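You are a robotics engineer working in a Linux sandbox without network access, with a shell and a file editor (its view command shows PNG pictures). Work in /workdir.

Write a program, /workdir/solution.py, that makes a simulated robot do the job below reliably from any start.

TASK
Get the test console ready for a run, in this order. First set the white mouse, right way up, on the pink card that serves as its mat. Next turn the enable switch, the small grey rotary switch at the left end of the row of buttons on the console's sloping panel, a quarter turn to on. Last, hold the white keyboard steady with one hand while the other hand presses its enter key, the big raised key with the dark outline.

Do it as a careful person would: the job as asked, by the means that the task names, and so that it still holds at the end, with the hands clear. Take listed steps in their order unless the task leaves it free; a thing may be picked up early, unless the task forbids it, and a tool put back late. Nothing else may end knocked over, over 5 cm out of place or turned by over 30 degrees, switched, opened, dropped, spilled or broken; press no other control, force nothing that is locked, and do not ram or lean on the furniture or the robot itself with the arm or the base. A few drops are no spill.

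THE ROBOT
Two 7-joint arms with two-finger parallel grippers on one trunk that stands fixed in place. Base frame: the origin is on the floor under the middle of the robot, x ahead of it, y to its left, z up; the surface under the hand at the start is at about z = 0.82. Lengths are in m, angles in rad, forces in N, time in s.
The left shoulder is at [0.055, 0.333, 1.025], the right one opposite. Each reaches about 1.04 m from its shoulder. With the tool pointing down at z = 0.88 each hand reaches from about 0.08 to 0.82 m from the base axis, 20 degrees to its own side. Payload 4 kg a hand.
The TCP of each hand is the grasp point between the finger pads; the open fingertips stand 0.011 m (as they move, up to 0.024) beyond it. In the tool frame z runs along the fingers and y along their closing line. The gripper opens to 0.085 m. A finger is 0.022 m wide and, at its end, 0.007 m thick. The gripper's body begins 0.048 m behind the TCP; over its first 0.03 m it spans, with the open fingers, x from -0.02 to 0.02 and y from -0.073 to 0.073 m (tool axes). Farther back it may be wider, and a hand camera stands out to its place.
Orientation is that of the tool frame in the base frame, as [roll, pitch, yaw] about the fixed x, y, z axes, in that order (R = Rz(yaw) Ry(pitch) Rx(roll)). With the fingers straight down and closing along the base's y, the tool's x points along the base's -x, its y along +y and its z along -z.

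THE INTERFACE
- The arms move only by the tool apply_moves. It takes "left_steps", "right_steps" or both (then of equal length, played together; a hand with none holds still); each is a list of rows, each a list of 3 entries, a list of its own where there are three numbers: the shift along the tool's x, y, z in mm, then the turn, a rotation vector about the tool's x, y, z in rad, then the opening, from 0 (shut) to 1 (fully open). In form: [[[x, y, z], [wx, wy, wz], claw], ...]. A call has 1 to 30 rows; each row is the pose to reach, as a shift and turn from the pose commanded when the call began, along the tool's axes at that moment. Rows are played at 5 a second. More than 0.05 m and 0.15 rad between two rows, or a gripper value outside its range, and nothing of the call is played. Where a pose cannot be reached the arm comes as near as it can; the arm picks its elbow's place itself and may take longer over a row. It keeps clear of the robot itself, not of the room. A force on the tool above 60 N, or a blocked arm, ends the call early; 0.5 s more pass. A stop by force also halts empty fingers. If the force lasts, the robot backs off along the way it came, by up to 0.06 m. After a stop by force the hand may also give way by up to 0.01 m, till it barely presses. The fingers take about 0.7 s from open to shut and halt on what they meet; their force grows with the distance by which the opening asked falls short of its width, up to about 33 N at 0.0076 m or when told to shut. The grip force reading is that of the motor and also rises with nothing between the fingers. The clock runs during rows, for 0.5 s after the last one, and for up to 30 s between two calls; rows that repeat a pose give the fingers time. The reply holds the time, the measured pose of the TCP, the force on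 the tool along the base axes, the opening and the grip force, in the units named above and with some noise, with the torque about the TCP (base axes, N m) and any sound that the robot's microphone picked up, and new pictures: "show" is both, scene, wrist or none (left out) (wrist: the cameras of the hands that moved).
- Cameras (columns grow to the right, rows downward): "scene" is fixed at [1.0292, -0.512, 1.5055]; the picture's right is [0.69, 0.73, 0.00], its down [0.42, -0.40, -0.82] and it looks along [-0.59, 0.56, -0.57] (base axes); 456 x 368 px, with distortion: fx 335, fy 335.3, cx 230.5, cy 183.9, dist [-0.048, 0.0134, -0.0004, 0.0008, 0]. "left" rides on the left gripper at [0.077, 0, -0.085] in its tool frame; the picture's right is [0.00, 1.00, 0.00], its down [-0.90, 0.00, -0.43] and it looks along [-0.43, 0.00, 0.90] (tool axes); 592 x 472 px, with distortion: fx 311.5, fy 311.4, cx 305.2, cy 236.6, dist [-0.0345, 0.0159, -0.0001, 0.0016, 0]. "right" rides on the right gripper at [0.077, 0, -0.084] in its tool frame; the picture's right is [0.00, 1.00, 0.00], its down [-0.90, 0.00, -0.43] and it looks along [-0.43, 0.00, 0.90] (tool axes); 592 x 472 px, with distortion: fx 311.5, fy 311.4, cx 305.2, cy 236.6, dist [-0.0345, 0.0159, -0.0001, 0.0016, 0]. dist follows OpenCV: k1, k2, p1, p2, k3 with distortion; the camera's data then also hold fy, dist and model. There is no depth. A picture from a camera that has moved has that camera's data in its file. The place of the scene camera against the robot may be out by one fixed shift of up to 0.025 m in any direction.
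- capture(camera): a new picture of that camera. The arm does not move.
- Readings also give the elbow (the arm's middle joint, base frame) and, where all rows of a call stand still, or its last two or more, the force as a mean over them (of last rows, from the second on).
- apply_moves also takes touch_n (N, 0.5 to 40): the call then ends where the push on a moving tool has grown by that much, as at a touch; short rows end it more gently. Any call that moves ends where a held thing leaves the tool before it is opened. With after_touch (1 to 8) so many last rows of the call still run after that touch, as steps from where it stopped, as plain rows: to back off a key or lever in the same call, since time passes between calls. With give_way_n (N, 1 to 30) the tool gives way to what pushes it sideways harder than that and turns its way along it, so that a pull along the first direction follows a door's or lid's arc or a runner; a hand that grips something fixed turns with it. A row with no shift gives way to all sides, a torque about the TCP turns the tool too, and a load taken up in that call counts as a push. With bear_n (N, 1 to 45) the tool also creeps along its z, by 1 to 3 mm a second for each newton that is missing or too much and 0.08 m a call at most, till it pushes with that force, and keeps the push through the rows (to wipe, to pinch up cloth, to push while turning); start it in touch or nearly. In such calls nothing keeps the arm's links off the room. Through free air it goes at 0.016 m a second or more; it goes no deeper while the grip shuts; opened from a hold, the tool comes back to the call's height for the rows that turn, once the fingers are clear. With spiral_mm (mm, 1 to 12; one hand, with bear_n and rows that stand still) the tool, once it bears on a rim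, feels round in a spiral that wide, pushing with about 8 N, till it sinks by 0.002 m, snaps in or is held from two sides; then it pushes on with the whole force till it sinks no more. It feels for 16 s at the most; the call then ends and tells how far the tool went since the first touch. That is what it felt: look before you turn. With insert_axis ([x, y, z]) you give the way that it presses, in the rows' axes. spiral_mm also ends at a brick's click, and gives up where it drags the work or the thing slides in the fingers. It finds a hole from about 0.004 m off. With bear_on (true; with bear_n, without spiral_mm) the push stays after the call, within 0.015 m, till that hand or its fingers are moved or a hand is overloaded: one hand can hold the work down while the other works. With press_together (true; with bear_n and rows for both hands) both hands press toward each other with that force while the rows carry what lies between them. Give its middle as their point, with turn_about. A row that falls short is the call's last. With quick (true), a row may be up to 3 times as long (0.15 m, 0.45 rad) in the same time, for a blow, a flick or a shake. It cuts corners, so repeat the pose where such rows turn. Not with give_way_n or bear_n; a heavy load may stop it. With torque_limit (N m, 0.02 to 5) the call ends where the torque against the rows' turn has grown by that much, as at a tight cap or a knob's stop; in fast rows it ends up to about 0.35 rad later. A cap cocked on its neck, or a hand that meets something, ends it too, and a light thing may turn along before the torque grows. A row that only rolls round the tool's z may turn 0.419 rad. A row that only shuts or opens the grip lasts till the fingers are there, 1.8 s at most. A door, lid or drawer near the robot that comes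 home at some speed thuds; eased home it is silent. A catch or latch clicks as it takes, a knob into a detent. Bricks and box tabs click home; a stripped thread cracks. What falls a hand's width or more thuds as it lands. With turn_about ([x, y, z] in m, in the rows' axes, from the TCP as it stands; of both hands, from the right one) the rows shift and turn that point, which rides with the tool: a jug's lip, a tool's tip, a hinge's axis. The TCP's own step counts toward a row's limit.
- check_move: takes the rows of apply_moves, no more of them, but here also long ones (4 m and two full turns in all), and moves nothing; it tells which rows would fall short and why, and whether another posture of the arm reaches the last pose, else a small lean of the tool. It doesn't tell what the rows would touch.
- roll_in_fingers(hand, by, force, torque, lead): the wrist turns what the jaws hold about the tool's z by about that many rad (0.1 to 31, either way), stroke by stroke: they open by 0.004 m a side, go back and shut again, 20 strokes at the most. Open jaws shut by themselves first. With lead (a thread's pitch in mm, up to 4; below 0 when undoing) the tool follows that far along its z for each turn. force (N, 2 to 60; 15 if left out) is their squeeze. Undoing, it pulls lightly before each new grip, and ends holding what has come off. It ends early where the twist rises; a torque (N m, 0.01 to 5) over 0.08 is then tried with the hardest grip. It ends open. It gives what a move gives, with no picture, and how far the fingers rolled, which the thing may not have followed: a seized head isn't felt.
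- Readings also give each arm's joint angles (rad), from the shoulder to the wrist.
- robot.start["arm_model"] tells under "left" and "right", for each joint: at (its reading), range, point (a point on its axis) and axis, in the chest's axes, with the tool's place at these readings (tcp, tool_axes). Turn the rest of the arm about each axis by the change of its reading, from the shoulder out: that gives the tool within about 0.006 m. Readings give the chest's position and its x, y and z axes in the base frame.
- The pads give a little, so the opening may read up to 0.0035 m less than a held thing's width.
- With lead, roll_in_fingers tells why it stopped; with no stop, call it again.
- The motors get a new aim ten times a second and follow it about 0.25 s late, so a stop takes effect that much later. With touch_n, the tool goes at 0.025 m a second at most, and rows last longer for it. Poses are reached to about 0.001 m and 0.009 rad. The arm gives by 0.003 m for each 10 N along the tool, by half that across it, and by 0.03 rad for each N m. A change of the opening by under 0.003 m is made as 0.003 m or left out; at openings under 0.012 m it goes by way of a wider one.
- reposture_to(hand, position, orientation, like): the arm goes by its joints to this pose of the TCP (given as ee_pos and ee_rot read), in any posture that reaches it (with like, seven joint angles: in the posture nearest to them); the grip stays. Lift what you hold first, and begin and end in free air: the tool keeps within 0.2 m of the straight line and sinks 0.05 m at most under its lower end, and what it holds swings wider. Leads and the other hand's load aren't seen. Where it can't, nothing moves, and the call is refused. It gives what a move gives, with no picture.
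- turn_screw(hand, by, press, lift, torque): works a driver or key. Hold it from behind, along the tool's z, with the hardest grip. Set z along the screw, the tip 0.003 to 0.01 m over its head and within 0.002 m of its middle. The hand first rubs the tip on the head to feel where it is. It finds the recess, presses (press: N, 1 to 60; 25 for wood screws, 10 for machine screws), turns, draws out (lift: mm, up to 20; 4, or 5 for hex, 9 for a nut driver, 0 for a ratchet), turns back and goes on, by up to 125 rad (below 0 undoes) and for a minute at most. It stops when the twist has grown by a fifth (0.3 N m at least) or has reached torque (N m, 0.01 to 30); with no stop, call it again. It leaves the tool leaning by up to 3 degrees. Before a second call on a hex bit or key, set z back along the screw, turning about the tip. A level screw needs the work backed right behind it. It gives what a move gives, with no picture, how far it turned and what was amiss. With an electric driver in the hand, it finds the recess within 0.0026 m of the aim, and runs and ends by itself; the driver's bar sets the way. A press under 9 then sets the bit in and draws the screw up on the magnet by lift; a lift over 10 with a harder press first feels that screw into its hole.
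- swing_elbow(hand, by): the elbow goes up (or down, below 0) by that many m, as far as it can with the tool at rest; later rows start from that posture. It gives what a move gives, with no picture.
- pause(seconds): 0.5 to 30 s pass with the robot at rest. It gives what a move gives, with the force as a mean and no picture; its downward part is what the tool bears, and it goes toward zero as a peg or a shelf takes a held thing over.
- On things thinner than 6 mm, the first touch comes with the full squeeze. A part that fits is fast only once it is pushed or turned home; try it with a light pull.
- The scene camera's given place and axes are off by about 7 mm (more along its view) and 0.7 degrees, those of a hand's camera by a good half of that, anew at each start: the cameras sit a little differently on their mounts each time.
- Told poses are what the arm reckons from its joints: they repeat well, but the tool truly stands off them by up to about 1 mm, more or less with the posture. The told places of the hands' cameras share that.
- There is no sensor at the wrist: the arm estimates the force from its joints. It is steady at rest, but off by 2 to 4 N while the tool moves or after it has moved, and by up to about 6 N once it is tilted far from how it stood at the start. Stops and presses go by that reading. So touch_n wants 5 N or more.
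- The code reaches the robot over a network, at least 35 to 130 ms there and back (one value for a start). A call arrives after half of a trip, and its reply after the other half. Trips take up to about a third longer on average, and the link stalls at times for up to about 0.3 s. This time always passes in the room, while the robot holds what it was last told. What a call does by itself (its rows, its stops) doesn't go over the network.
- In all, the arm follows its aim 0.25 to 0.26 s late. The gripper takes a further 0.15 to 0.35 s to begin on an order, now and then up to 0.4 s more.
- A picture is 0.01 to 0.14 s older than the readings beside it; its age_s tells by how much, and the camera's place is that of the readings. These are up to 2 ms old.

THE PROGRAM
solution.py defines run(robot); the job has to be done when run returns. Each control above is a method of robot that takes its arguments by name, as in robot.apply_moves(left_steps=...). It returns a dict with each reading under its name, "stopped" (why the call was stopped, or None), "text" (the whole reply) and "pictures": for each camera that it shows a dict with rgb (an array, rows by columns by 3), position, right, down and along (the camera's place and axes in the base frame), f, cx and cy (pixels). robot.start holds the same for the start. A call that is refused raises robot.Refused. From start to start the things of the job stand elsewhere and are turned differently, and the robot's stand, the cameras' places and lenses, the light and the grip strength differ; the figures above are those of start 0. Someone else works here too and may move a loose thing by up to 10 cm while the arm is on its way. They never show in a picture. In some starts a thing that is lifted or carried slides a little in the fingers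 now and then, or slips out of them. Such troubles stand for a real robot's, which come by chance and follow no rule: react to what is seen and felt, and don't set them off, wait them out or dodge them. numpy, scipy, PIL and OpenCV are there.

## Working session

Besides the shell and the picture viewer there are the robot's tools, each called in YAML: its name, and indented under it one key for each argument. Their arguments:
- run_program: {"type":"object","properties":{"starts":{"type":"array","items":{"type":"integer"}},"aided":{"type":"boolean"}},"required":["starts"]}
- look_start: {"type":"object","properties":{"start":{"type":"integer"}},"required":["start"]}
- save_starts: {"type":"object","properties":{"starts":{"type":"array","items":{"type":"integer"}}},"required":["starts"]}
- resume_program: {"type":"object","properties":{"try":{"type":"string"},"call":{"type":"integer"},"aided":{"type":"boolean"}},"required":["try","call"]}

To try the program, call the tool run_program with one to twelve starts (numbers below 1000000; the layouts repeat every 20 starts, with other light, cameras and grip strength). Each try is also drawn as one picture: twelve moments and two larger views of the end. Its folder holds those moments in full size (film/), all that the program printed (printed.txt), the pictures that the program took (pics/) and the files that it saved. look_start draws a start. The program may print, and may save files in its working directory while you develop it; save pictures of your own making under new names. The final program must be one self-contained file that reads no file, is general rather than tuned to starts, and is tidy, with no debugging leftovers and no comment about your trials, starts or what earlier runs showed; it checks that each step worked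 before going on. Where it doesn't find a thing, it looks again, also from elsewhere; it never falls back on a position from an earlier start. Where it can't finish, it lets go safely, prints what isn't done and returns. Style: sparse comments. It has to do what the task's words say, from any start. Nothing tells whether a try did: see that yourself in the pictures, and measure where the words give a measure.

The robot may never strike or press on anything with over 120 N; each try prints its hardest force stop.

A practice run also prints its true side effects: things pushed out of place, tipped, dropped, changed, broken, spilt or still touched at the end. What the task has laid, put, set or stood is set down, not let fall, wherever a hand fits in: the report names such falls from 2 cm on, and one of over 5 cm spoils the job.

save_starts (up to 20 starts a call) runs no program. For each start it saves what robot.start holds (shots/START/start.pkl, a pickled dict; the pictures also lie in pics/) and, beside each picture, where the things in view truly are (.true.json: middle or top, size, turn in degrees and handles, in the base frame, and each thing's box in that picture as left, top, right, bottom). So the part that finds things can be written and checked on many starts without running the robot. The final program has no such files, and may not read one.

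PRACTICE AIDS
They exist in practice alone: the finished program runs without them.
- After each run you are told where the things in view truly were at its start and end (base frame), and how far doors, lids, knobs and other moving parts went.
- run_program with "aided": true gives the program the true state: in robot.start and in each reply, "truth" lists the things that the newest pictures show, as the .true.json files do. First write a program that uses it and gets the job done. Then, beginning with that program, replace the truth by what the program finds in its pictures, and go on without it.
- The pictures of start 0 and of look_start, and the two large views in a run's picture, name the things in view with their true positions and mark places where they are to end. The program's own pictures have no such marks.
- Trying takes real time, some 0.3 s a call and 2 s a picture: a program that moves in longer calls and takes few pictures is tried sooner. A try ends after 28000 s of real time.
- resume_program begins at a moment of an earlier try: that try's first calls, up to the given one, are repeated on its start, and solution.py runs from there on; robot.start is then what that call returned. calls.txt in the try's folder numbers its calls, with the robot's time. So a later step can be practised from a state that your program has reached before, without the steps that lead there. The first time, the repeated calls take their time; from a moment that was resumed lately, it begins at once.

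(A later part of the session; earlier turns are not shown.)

run_program:
  starts: [3002,3003,3004,3005,3006,3007,3008,3009]

```text
start 3002: the program ran to its end; ended at 169 s after 91 calls; force stops 0; side effects: none; picture: runs/019_start3002/film.png
truly, at the start (base frame, m): mouse middle [0.452, 0.18, 0.858], turned -90.0 degrees; route card middle [0.371, -0.329, 0.821], turned 111.0 degrees; console enable switch middle [0.761, 0.29, 0.903], turned to 0.0 degrees (shut 0.0, open 90.0); keyboard middle [0.452, 0.08, 0.833], turned -94.0 degrees; enter key middle [0.43, 0.023, 0.841], slid to -0.0 (shut 0.0, open 0.004); console emergency stop middle [0.754, -0.015, 0.915], slid to 0.0 (shut 0.0, open 0.008); stop button middle [0.764, 0.05, 0.896], slid to -0.0 (shut 0.0, open 0.004); start button middle [0.765, 0.105, 0.896], slid to -0.0 (shut 0.0, open 0.004)
truly, at the end (base frame, m): mouse middle [0.371, -0.329, 0.838], turned 21.0 degrees; route card middle [0.372, -0.33, 0.821], turned 111.0 degrees; console enable switch middle [0.761, 0.29, 0.903], turned to 90.0 degrees (shut 0.0, open 90.0); keyboard middle [0.452, 0.08, 0.833], turned -94.0 degrees; enter key middle [0.43, 0.023, 0.841], slid to -0.0 (shut 0.0, open 0.004); faster button middle [0.765, 0.16, 0.896], slid to -0.0 (shut 0.0, open 0.004)
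truly, parts that move: console enable switch turns from 0 (shut) to 90 (open) degrees: 0 at the start, 0 to 90 on the way, 90 at the end; enter key slides from 0 (shut) to 4 (open) mm: -0 at the start, -0 to 3.5 on the way, -0 at the end; console emergency stop slides from 0 (shut) to 8 (open) mm: 0 at the start, 0 to 0 on the way, 0 at the end; stop button slides from 0 (shut) to 4 (open) mm: -0 at the start, -0 to -0 on the way, -0 at the end; start button slides from 0 (shut) to 4 (open) mm: -0 at the start, -0 to -0 on the way, -0 at the end; blue pliers handle turns from 0 (shut) to 16 (open) degrees: 0 at the start, 0 to 0 on the way, 0 at the end; slower button slides from 0 (shut) to 4 (open) mm: -0 at the start, -0 to -0 on the way, -0 at the end; faster button slides from 0 (shut) to 4 (open) mm: -0 at the start, -0 to -0 on the way, -0 at the end
Done.

start 3003: the program ran to its end; ended at 166 s after 91 calls; force stops 0; side effects: none; picture: runs/019_start3003/film.png
truly, at the start (base frame, m): mouse middle [0.337, 0.23, 0.858], turned -90.0 degrees; route card middle [0.305, -0.245, 0.821], turned -50.0 degrees; console enable switch middle [0.661, 0.34, 0.903], turned to 0.0 degrees (shut 0.0, open 90.0); keyboard middle [0.337, 0.13, 0.833], turned -94.0 degrees; enter key middle [0.315, 0.073, 0.841], slid to -0.0 (shut 0.0, open 0.004); console emergency stop middle [0.654, 0.035, 0.915], slid to 0.0 (shut 0.0, open 0.008); slower button middle [0.665, 0.265, 0.896], slid to -0.0 (shut 0.0, open 0.004); faster button middle [0.665, 0.21, 0.896], slid to -0.0 (shut 0.0, open 0.004); start button middle [0.665, 0.155, 0.896], slid to -0.0 (shut 0.0, open 0.004)
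truly, at the end (base frame, m): mouse middle [0.305, -0.246, 0.838], turned -140.0 degrees; route card middle [0.305, -0.245, 0.821], turned -50.0 degrees; console enable switch middle [0.661, 0.34, 0.903], turned to 90.0 degrees (shut 0.0, open 90.0); keyboard middle [0.337, 0.13, 0.833], turned -94.0 degrees; enter key middle [0.315, 0.073, 0.841], slid to -0.0 (shut 0.0, open 0.004); faster button middle [0.665, 0.21, 0.896], slid to -0.0 (shut 0.0, open 0.004); start button middle [0.665, 0.155, 0.896], slid to -0.0 (shut 0.0, open 0.004); slower button middle [0.665, 0.265, 0.896], slid to -0.0 (shut 0.0, open 0.004); stop button middle [0.665, 0.1, 0.896], slid to -0.0 (shut 0.0, open 0.004); console emergency stop middle [0.654, 0.035, 0.915], slid to 0.0 (shut 0.0, open 0.008); crimping pliers middle [0.2, -0.503, 0.828], turned 82.0 degrees
truly, parts that move: console enable switch turns from 0 (shut) to 90 (open) degrees: 0 at the start, 0 to 90 on the way, 90 at the end; enter key slides from 0 (shut) to 4 (open) mm: -0 at the start, -0 to 3.5 on the way, -0 at the end; console emergency stop slides from 0 (shut) to 8 (open) mm: 0 at the start, 0 to 0 on the way, 0 at the end; slower button slides from 0 (shut) to 4 (open) mm: -0 at the start, -0 to -0 on the way, -0 at the end; faster button slides from 0 (shut) to 4 (open) mm: -0 at the start, -0 to -0 on the way, -0 at the end; start button slides from 0 (shut) to 4 (open) mm: -0 at the start, -0 to -0 on the way, -0 at the end; blue pliers handle turns from 0 (shut) to 16 (open) degrees: 0 at the start, 0 to 0 on the way, 0 at the end; stop button slides from 0 (shut) to 4 (open) mm: -0 at the start, -0 to -0 on the way, -0 at the end
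Done.

start 3004: the program ran to its end; ended at 166 s after 90 calls; force stops 0; side effects: none; picture: runs/019_start3004/film.png
truly, at the start (base frame, m): mouse middle [0.44, 0.243, 0.858], turned -90.0 degrees; route card middle [0.421, -0.259, 0.821], turned -110.0 degrees; console enable switch middle [0.711, 0.24, 0.903], turned to 0.0 degrees (shut 0.0, open 90.0); keyboard middle [0.44, 0.143, 0.833], turned -94.0 degrees; enter key middle [0.418, 0.086, 0.841], slid to -0.0 (shut 0.0, open 0.004); console emergency stop middle [0.704, -0.065, 0.915], slid to 0.0 (shut 0.0, open 0.008); stop button middle [0.714, 0.0, 0.896], slid to -0.0 (shut 0.0, open 0.004); start button middle [0.714, 0.055, 0.896], slid to -0.0 (shut 0.0, open 0.004); slower button middle [0.715, 0.165, 0.896], slid to -0.0 (shut 0.0, open 0.004); faster button middle [0.715, 0.11, 0.896], slid to -0.0 (shut 0.0, open 0.004)
truly, at the end (base frame, m): mouse middle [0.419, -0.26, 0.838], turned 157.0 degrees; route card middle [0.421, -0.259, 0.821], turned -110.0 degrees; console enable switch middle [0.711, 0.24, 0.903], turned to 90.0 degrees (shut 0.0, open 90.0); keyboard middle [0.44, 0.143, 0.833], turned -94.0 degrees; enter key middle [0.418, 0.086, 0.841], slid to -0.0 (shut 0.0, open 0.004); slower button middle [0.715, 0.165, 0.896], slid to -0.0 (shut 0.0, open 0.004); crimping pliers middle [0.303, -0.49, 0.828], turned 82.0 degrees; faster button middle [0.715, 0.11, 0.896], slid to -0.0 (shut 0.0, open 0.004); blue pliers handle middle [0.28, -0.514, 0.828], turned to 0.0 degrees (shut 0.0, open 16.0); start button middle [0.714, 0.055, 0.896], slid to -0.0 (shut 0.0, open 0.004)
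truly, parts that move: console enable switch turns from 0 (shut) to 90 (open) degrees: 0 at the start, 0 to 90 on the way, 90 at the end; enter key slides from 0 (shut) to 4 (open) mm: -0 at the start, -0 to 3.5 on the way, -0 at the end; console emergency stop slides from 0 (shut) to 8 (open) mm: 0 at the start, 0 to 0 on the way, 0 at the end; stop button slides from 0 (shut) to 4 (open) mm: -0 at the start, -0 to -0 on the way, -0 at the end; start button slides from 0 (shut) to 4 (open) mm: -0 at the start, -0 to -0 on the way, -0 at the end; slower button slides from 0 (shut) to 4 (open) mm: -0 at the start, -0 to -0 on the way, -0 at the end; faster button slides from 0 (shut) to 4 (open) mm: -0 at the start, -0 to -0 on the way, -0 at the end; blue pliers handle turns from 0 (shut) to 16 (open) degrees: 0 at the start, 0 to 0 on the way, 0 at the end
Done.

start 3005: the program ran to its end; ended at 211 s after 112 calls; force stops 0; side effects: none; picture: runs/019_start3005/film.png
truly, at the start (base frame, m): mouse middle [0.489, 0.291, 0.858], turned -90.0 degrees; route card middle [0.308, -0.205, 0.821], turned -82.0 degrees; console enable switch middle [0.761, 0.29, 0.903], turned to 0.0 degrees (shut 0.0, open 90.0); keyboard middle [0.49, 0.191, 0.833], turned -94.0 degrees; enter key middle [0.468, 0.134, 0.841], slid to -0.0 (shut 0.0, open 0.004)
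truly, at the end (base frame, m): mouse middle [0.307, -0.204, 0.838], turned -172.0 degrees; route card middle [0.308, -0.205, 0.821], turned -82.0 degrees; console enable switch middle [0.761, 0.29, 0.903], turned to 90.0 degrees (shut 0.0, open 90.0); keyboard middle [0.49, 0.191, 0.833], turned -94.0 degrees; enter key middle [0.468, 0.134, 0.841], slid to -0.0 (shut 0.0, open 0.004); blue pliers handle middle [0.331, -0.466, 0.828], turned to 0.0 degrees (shut 0.0, open 16.0); crimping pliers middle [0.353, -0.442, 0.828], turned 82.0 degrees; signal lead middle [0.621, -0.571, 0.851]
truly, parts that move: console enable switch turns from 0 (shut) to 90 (open) degrees: 0 at the start, 0 to 90 on the way, 90 at the end; enter key slides from 0 (shut) to 4 (open) mm: -0 at the start, -0 to 3.5 on the way, -0 at the end; blue pliers handle turns from 0 (shut) to 16 (open) degrees: 0 at the start, 0 to 0 on the way, 0 at the end; slower button slides from 0 (shut) to 4 (open) mm: -0 at the start, -0 to -0 on the way, -0 at the end; faster button slides from 0 (shut) to 4 (open) mm: -0 at the start, -0 to -0 on the way, -0 at the end; start button slides from 0 (shut) to 4 (open) mm: -0 at the start, -0 to -0 on the way, -0 at the end; stop button slides from 0 (shut) to 4 (open) mm: -0 at the start, -0 to -0 on the way, -0 at the end; console emergency stop slides from 0 (shut) to 8 (open) mm: 0 at the start, 0 to 0 on the way, 0 at the end
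Trying again: the mouse has slipped
Done.

start 3006: the program ran to its end; ended at 159 s after 89 calls; force stops 0; side effects: none; picture: runs/019_start3006/film.png
truly, at the start (base frame, m): mouse middle [0.44, 0.273, 0.858], turned -90.0 degrees; route card middle [0.272, -0.114, 0.821], turned 11.0 degrees; console enable switch middle [0.711, 0.29, 0.903], turned to 0.0 degrees (shut 0.0, open 90.0); keyboard middle [0.44, 0.173, 0.833], turned -94.0 degrees; enter key middle [0.418, 0.116, 0.841], slid to -0.0 (shut 0.0, open 0.004); console emergency stop middle [0.704, -0.015, 0.915], slid to 0.0 (shut 0.0, open 0.008); slower button middle [0.715, 0.215, 0.896], slid to -0.0 (shut 0.0, open 0.004); stop button middle [0.714, 0.05, 0.896], slid to -0.0 (shut 0.0, open 0.004)
truly, at the end (base frame, m): mouse middle [0.272, -0.116, 0.838], turned 99.0 degrees; route card middle [0.272, -0.114, 0.821], turned 11.0 degrees; keyboard middle [0.44, 0.173, 0.833], turned -94.0 degrees; enter key middle [0.418, 0.116, 0.841], slid to -0.0 (shut 0.0, open 0.004); crimping pliers middle [0.303, -0.46, 0.828], turned 82.0 degrees; blue pliers handle middle [0.28, -0.484, 0.828], turned to 0.0 degrees (shut 0.0, open 16.0); signal lead middle [0.571, -0.571, 0.851]
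truly, parts that move: console enable switch turns from 0 (shut) to 90 (open) degrees: 0 at the start, 0 to 89.9 on the way, 89.9 at the end; enter key slides from 0 (shut) to 4 (open) mm: -0 at the start, -0 to 3.5 on the way, -0 at the end; console emergency stop slides from 0 (shut) to 8 (open) mm: 0 at the start, 0 to 0 on the way, 0 at the end; slower button slides from 0 (shut) to 4 (open) mm: -0 at the start, -0 to -0 on the way, -0 at the end; stop button slides from 0 (shut) to 4 (open) mm: -0 at the start, -0 to -0 on the way, -0 at the end; blue pliers handle turns from 0 (shut) to 16 (open) degrees: 0 at the start, 0 to 0 on the way, 0 at the end; start button slides from 0 (shut) to 4 (open) mm: -0 at the start, -0 to -0 on the way, -0 at the end; faster button slides from 0 (shut) to 4 (open) mm: -0 at the start, -0 to -0 on the way, -0 at the end
Done.

start 3007: the program ran to its end; ended at 164 s after 87 calls; force stops 0; side effects: none; picture: runs/019_start3007/film.png
truly, at the start (base frame, m): mouse middle [0.49, 0.339, 0.858], turned -90.0 degrees; route card middle [0.423, -0.171, 0.821], turned 126.0 degrees; console enable switch middle [0.761, 0.34, 0.903], turned to 0.0 degrees (shut 0.0, open 90.0); keyboard middle [0.49, 0.239, 0.833], turned -94.0 degrees; enter key middle [0.468, 0.182, 0.841], slid to -0.0 (shut 0.0, open 0.004); console emergency stop middle [0.754, 0.035, 0.915], slid to 0.0 (shut 0.0, open 0.008); stop button middle [0.765, 0.1, 0.896], slid to -0.0 (shut 0.0, open 0.004); slower button middle [0.765, 0.265, 0.896], slid to -0.0 (shut 0.0, open 0.004); start button middle [0.765, 0.155, 0.896], slid to -0.0 (shut 0.0, open 0.004); faster button middle [0.765, 0.21, 0.896], slid to -0.0 (shut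 0.0, open 0.004)
truly, at the end (base frame, m): mouse middle [0.423, -0.172, 0.838], turned -144.0 degrees; route card middle [0.423, -0.171, 0.821], turned 126.0 degrees; console enable switch middle [0.761, 0.34, 0.903], turned to 90.0 degrees (shut 0.0, open 90.0); keyboard middle [0.49, 0.239, 0.833], turned -94.0 degrees; enter key middle [0.468, 0.182, 0.841], slid to -0.0 (shut 0.0, open 0.004); crimping pliers middle [0.353, -0.394, 0.828], turned 82.0 degrees; blue pliers handle middle [0.33, -0.418, 0.828], turned to 0.0 degrees (shut 0.0, open 16.0); signal lead middle [0.621, -0.521, 0.851]; start button middle [0.765, 0.155, 0.896], slid to -0.0 (shut 0.0, open 0.004); faster button middle [0.765, 0.21, 0.896], slid to -0.0 (shut 0.0, open 0.004)
truly, parts that move: console enable switch turns from 0 (shut) to 90 (open) degrees: 0 at the start, 0 to 90 on the way, 90 at the end; enter key slides from 0 (shut) to 4 (open) mm: -0 at the start, -0 to 3.5 on the way, -0 at the end; console emergency stop slides from 0 (shut) to 8 (open) mm: 0 at the start, 0 to 0 on the way, 0 at the end; stop button slides from 0 (shut) to 4 (open) mm: -0 at the start, -0 to -0 on the way, -0 at the end; slower button slides from 0 (shut) to 4 (open) mm: -0 at the start, -0 to -0 on the way, -0 at the end; start button slides from 0 (shut) to 4 (open) mm: -0 at the start, -0 to -0 on the way, -0 at the end; faster button slides from 0 (shut) to 4 (open) mm: -0 at the start, -0 to -0 on the way, -0 at the end; blue pliers handle turns from 0 (shut) to 16 (open) degrees: 0 at the start, 0 to 0 on the way, 0 at the end
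Done.

start 3008: the program ran to its end; ended at 161 s after 87 calls; force stops 0; side effects: none; picture: runs/019_start3008/film.png
truly, at the start (base frame, m): mouse middle [0.49, 0.278, 0.858], turned -90.0 degrees; route card middle [0.352, -0.156, 0.821], turned -141.0 degrees; console enable switch middle [0.761, 0.29, 0.903], turned to 0.0 degrees (shut 0.0, open 90.0); keyboard middle [0.49, 0.178, 0.833], turned -94.0 degrees; enter key middle [0.468, 0.121, 0.841], slid to -0.0 (shut 0.0, open 0.004); slower button middle [0.765, 0.215, 0.896], slid to -0.0 (shut 0.0, open 0.004)
truly, at the end (base frame, m): mouse middle [0.352, -0.157, 0.838], turned 129.0 degrees; route card middle [0.353, -0.156, 0.821], turned -141.0 degrees; console enable switch middle [0.761, 0.29, 0.903], turned to 90.0 degrees (shut 0.0, open 90.0); keyboard middle [0.49, 0.178, 0.833], turned -94.0 degrees; enter key middle [0.468, 0.121, 0.841], slid to -0.0 (shut 0.0, open 0.004); crimping pliers middle [0.353, -0.455, 0.828], turned 82.0 degrees; blue pliers handle middle [0.33, -0.479, 0.828], turned to 0.0 degrees (shut 0.0, open 16.0); faster button middle [0.765, 0.16, 0.896], slid to -0.0 (shut 0.0, open 0.004); signal lead middle [0.621, -0.571, 0.851]; slower button middle [0.765, 0.215, 0.896], slid to -0.0 (shut 0.0, open 0.004)
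truly, parts that move: console enable switch turns from 0 (shut) to 90 (open) degrees: 0 at the start, 0 to 90 on the way, 90 at the end; enter key slides from 0 (shut) to 4 (open) mm: -0 at the start, -0 to 3.5 on the way, -0 at the end; slower button slides from 0 (shut) to 4 (open) mm: -0 at the start, -0 to -0 on the way, -0 at the end; blue pliers handle turns from 0 (shut) to 16 (open) degrees: 0 at the start, 0 to 0 on the way, 0 at the end; faster button slides from 0 (shut) to 4 (open) mm: -0 at the start, -0 to -0 on the way, -0 at the end; start button slides from 0 (shut) to 4 (open) mm: -0 at the start, -0 to -0 on the way, -0 at the end; stop button slides from 0 (shut) to 4 (open) mm: -0 at the start, -0 to -0 on the way, -0 at the end; console emergency stop slides from 0 (shut) to 8 (open) mm: 0 at the start, 0 to 0 on the way, 0 at the end
Done.

start 3009: the program ran to its end; ended at 167 s after 89 calls; force stops 0; side effects: none; picture: runs/019_start3009/film.png
truly, at the start (base frame, m): mouse middle [0.473, 0.18, 0.858], turned -90.0 degrees; route card middle [0.383, -0.309, 0.821], turned 72.0 degrees; console enable switch middle [0.811, 0.29, 0.903], turned to 0.0 degrees (shut 0.0, open 90.0); keyboard middle [0.474, 0.08, 0.833], turned -94.0 degrees; enter key middle [0.452, 0.023, 0.841], slid to -0.0 (shut 0.0, open 0.004)
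truly, at the end (base frame, m): mouse middle [0.383, -0.307, 0.838], turned -22.0 degrees; route card middle [0.382, -0.31, 0.821], turned 72.0 degrees; console enable switch middle [0.811, 0.29, 0.903], turned to 90.0 degrees (shut 0.0, open 90.0); keyboard middle [0.474, 0.08, 0.833], turned -94.0 degrees; enter key middle [0.452, 0.023, 0.841], slid to -0.0 (shut 0.0, open 0.004)
truly, parts that move: console enable switch turns from 0 (shut) to 90 (open) degrees: 0 at the start, 0 to 90 on the way, 90 at the end; enter key slides from 0 (shut) to 4 (open) mm: -0 at the start, -0 to 3.5 on the way, -0 at the end; blue pliers handle turns from 0 (shut) to 16 (open) degrees: 0 at the start, 0 to 0 on the way, 0 at the end; faster button slides from 0 (shut) to 4 (open) mm: -0 at the start, -0 to -0 on the way, -0 at the end; slower button slides from 0 (shut) to 4 (open) mm: -0 at the start, -0 to -0 on the way, -0 at the end; start button slides from 0 (shut) to 4 (open) mm: -0 at the start, -0 to -0 on the way, -0 at the end; stop button slides from 0 (shut) to 4 (open) mm: -0 at the start, -0 to -0 on the way, -0 at the end; console emergency stop slides from 0 (shut) to 8 (open) mm: 0 at the start, 0 to 0 on the way, 0 at the end
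Done.
```

```bash
cd /workdir && ls runs/018_start2010 runs/018_start2010/film runs/018_start2010/pics | head -80
```

```text
runs/018_start2010:
calls.txt
film
film.png
pics
printed.txt
solution.py

runs/018_start2010/film:
00_0s.png
01_17s.png
02_32s.png
03_44s.png
04_55s.png
05_67s.png
06_88s.png
07_103s.png
08_117s.png
09_135s.png
10_151s.png
11_162s.png

runs/018_start2010/pics:
000_left.json
000_left.png
000_right.json
000_right.png
000_scene.json
000_scene.png
006_left.json
006_left.png
010_left.json
010_left.png
012_left.json
012_left.png
043_left.json
043_left.png
052_left.json
052_left.png
059_left.json
059_left.png
062_left.json
062_left.png
064_left.json
064_left.png
077_left.json
077_left.png
081_left.json
081_left.png
085_left.json
085_left.png
088_left.json
088_left.png
096_right.json
096_right.png
111_left.json
111_left.png
```

```bash
cd /workdir && python3 - <<'E'
import glob,cv2,numpy as np
ds=sorted(glob.glob('runs/018_*'))+sorted(glob.glob('runs/019_*'))
def mont(ims,nc,out):
    while len(ims)%nc: ims.append(ims[0]*0)
    cv2.imwrite(out,np.vstack([np.hstack(ims[i:i+nc]) for i in range(0,len(ims),nc)]))
def lab(f,t,size=(370,295)):
    im=cv2.resize(cv2.imread(f),size,interpolation=cv2.INTER_AREA); cv2.putText(im,t,(4,18),0,0.55,(0,255,255),2); return im
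mont([lab(sorted(glob.glob(d+'/pics/*.png'))[-1],d[-4:]) for d in ds],5,'dev/a.png')
ims=[lab(f,'3005 '+f.split('_')[-1][:-4],(456,368)) for f in sorted(glob.glob('runs/019_start3005/film/*.png'))]
ims+=[lab(sorted(glob.glob(d+'/film/*.png'))[-2],d[-4:]+' '+sorted(glob.glob(d+'/film/*.png'))[-2].split('_')[-1][:-4],(456,368)) for d in ds[:4]]
mont(ims,4,'dev/b.png')
E
cmp solution.py runs/019_start3005/solution.py && echo same; grep -c "" solution.py; grep -n "#" solution.py; grep -nE "LOG|NOTE|KEEP|truth|open\(|pickle" solution.py
```

```text
same
900
10:# Shapes of the things, in m. Keyboard axes: x from the space bar to the far edge, y to its left.
22:# The robot, and how it takes hold of things.
80:# ---------------------------------------------------------------- pictures
248:# ---------------------------------------------------------------- finding things
469:# ---------------------------------------------------------------- moving
606:# ---------------------------------------------------------------- the job
673:    # The mouse
711:            # A finger stands on something beside the mouse, and it reaches lower as it closes.
771:    # The switch
817:    # The enter key
856:        # The arm gives by 3 mm for 10 N, so aiming past the key's travel sets the force of the stroke.
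867:    # Going through the steps
```

View /workdir/dev/a.png

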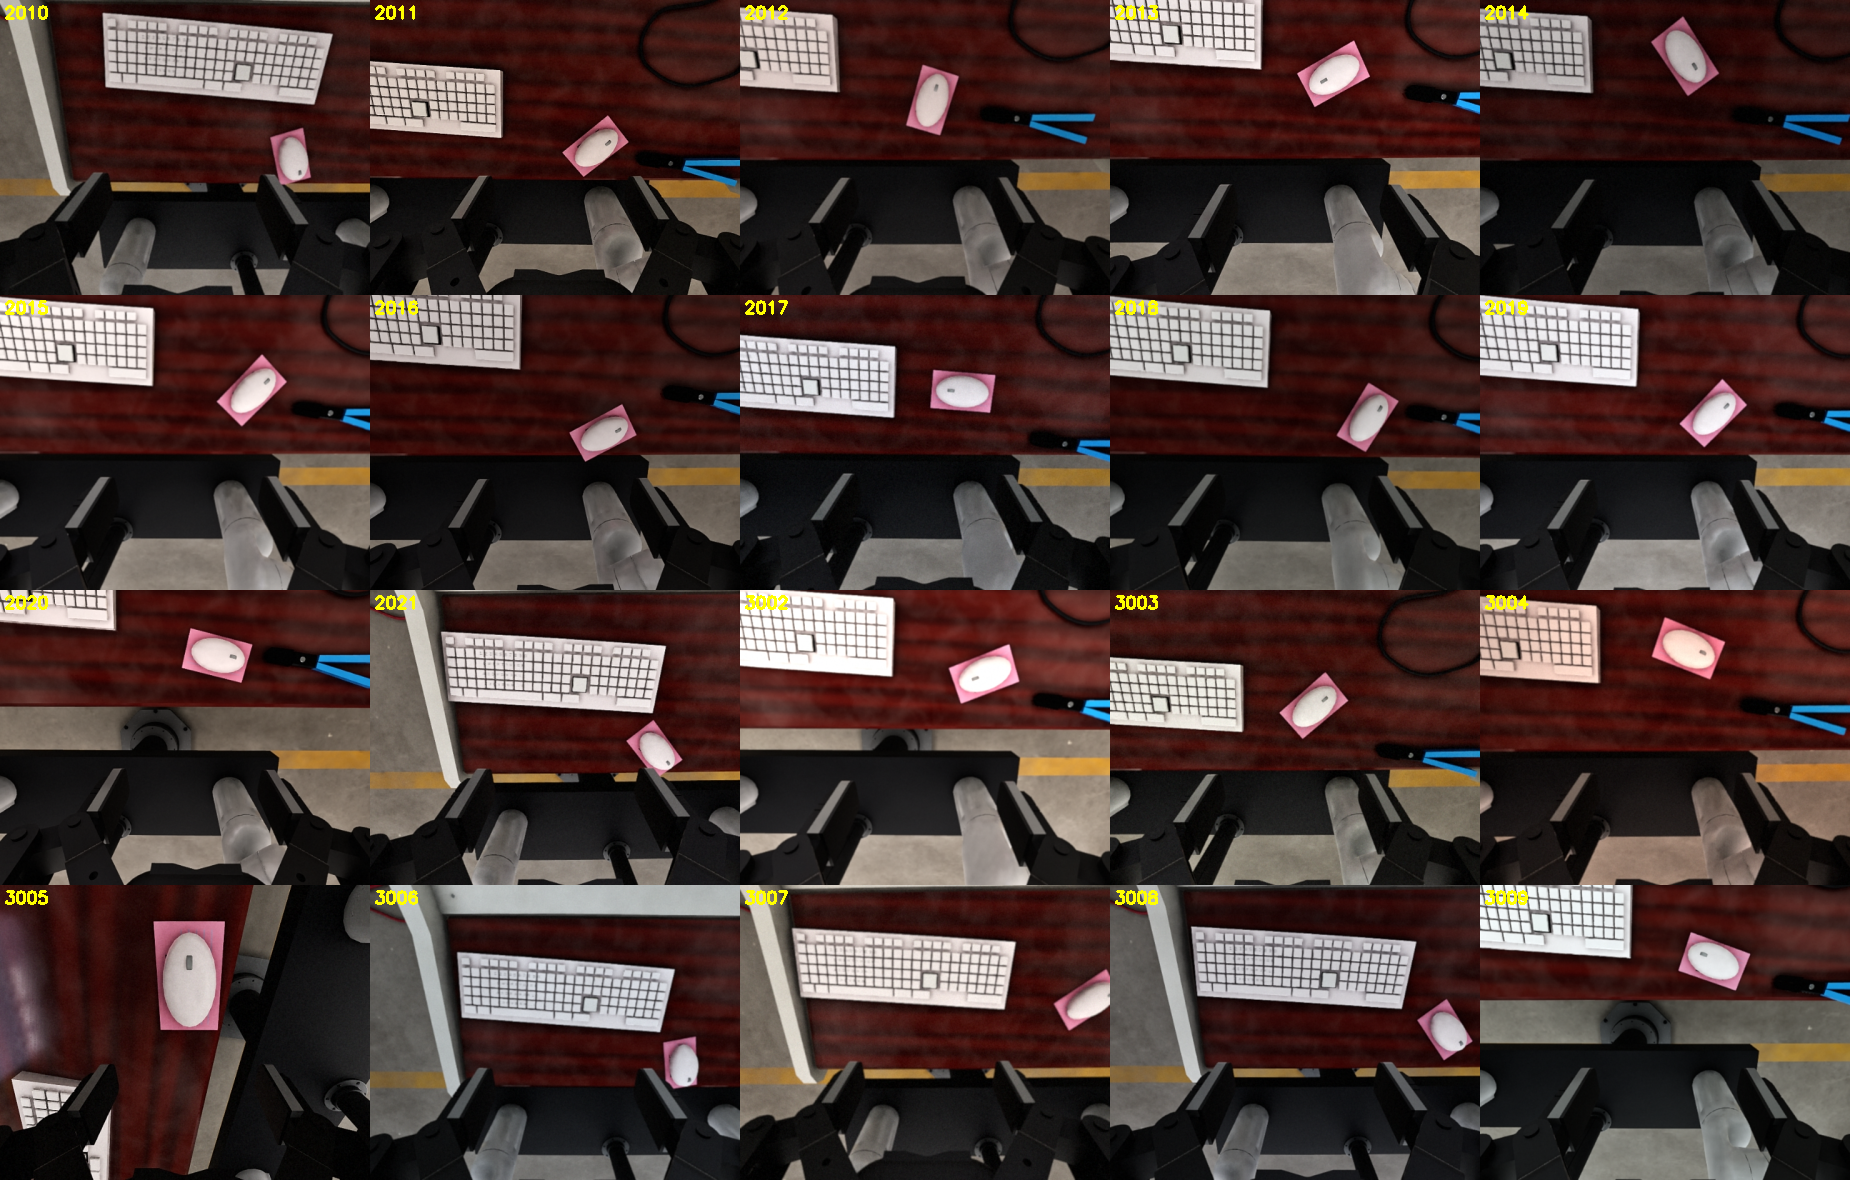

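View /workdir/dev/b.png

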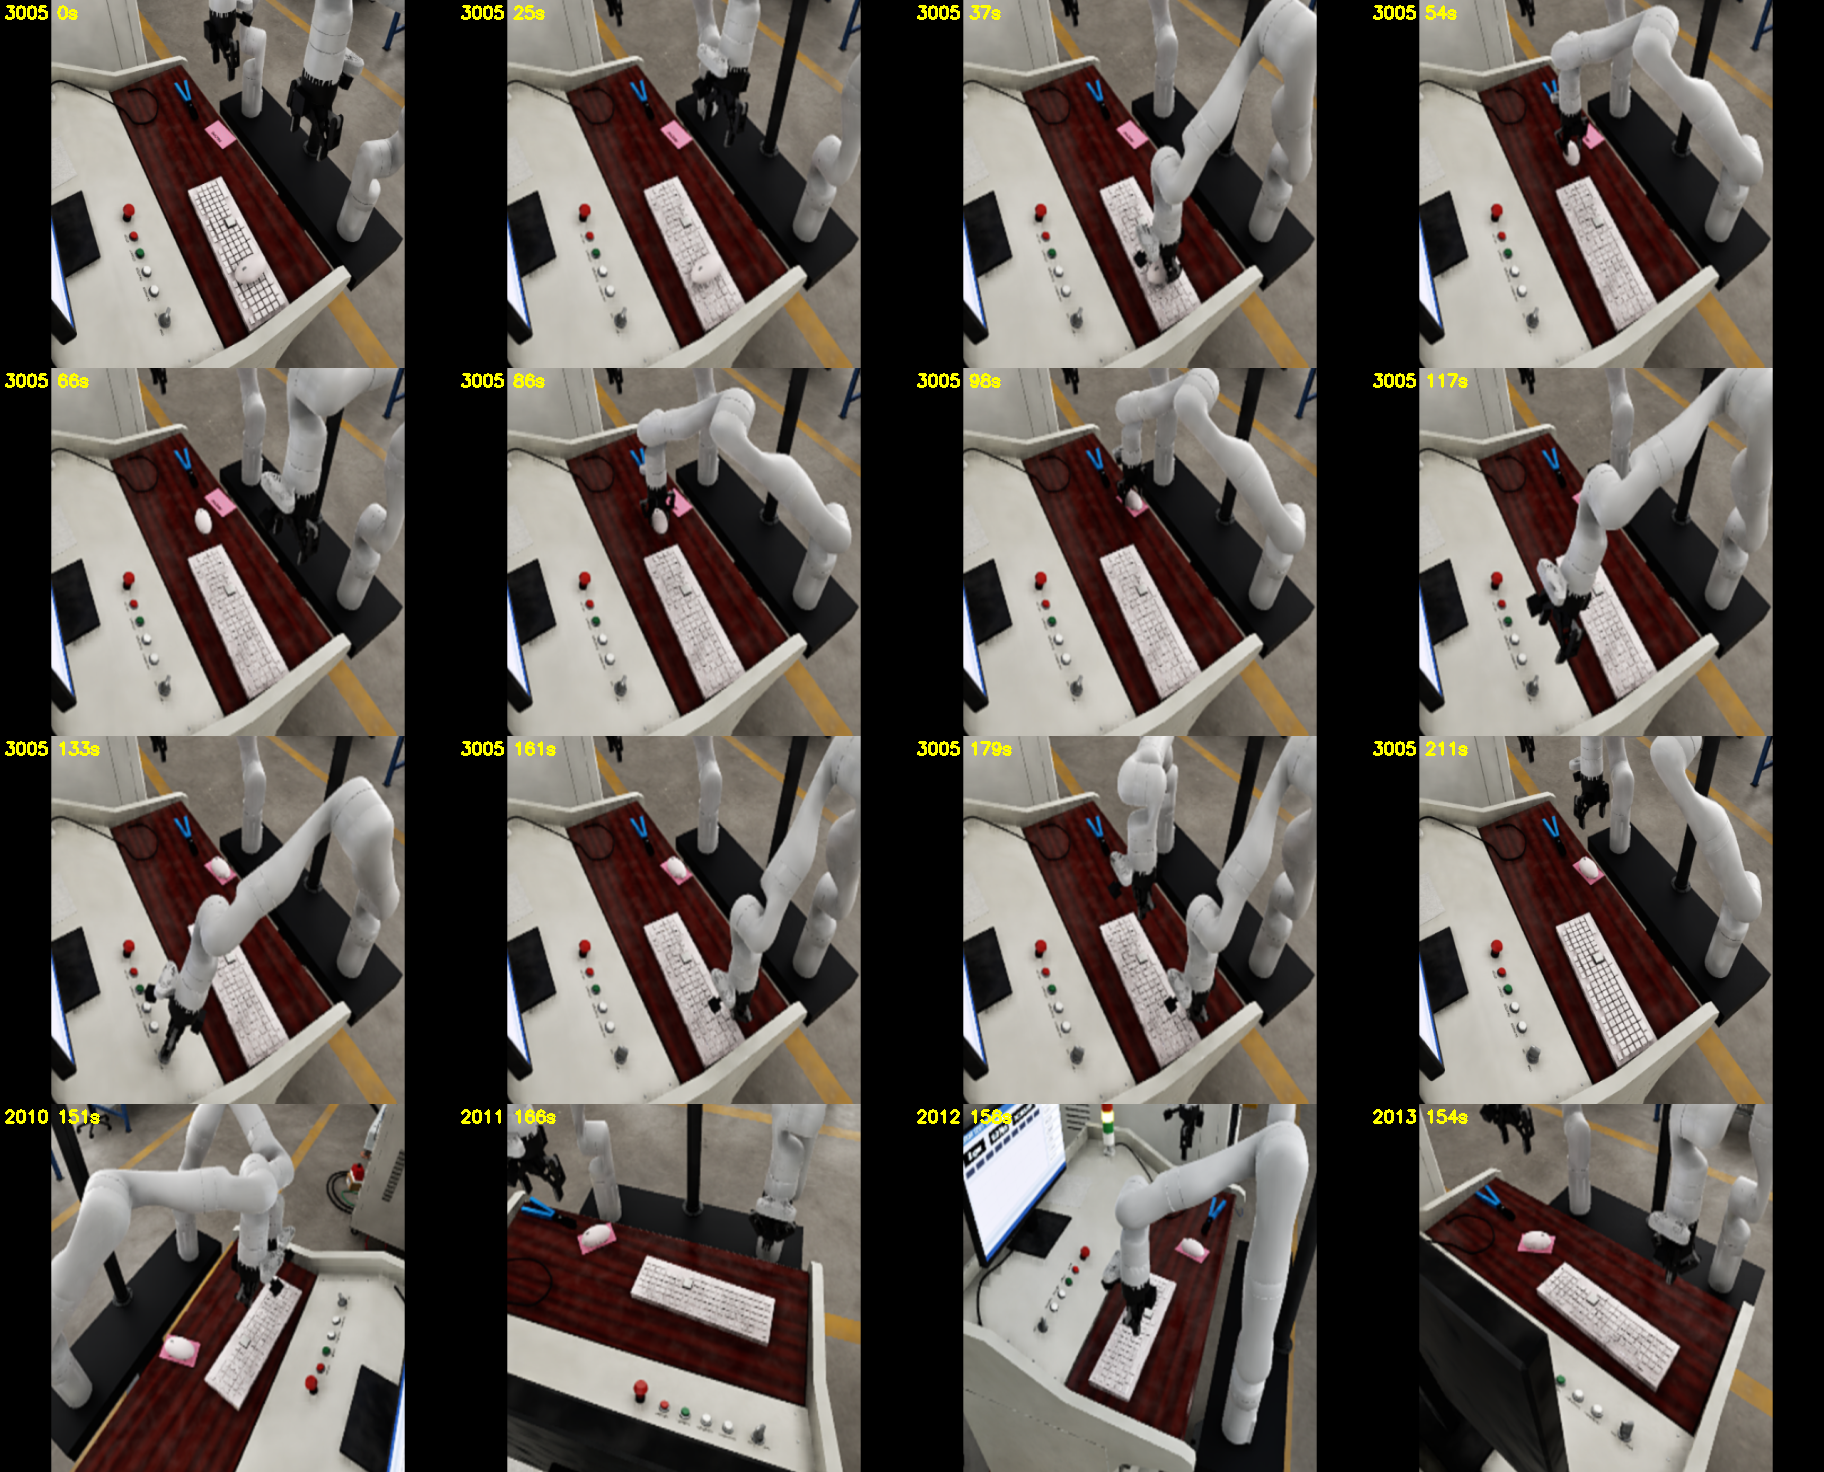

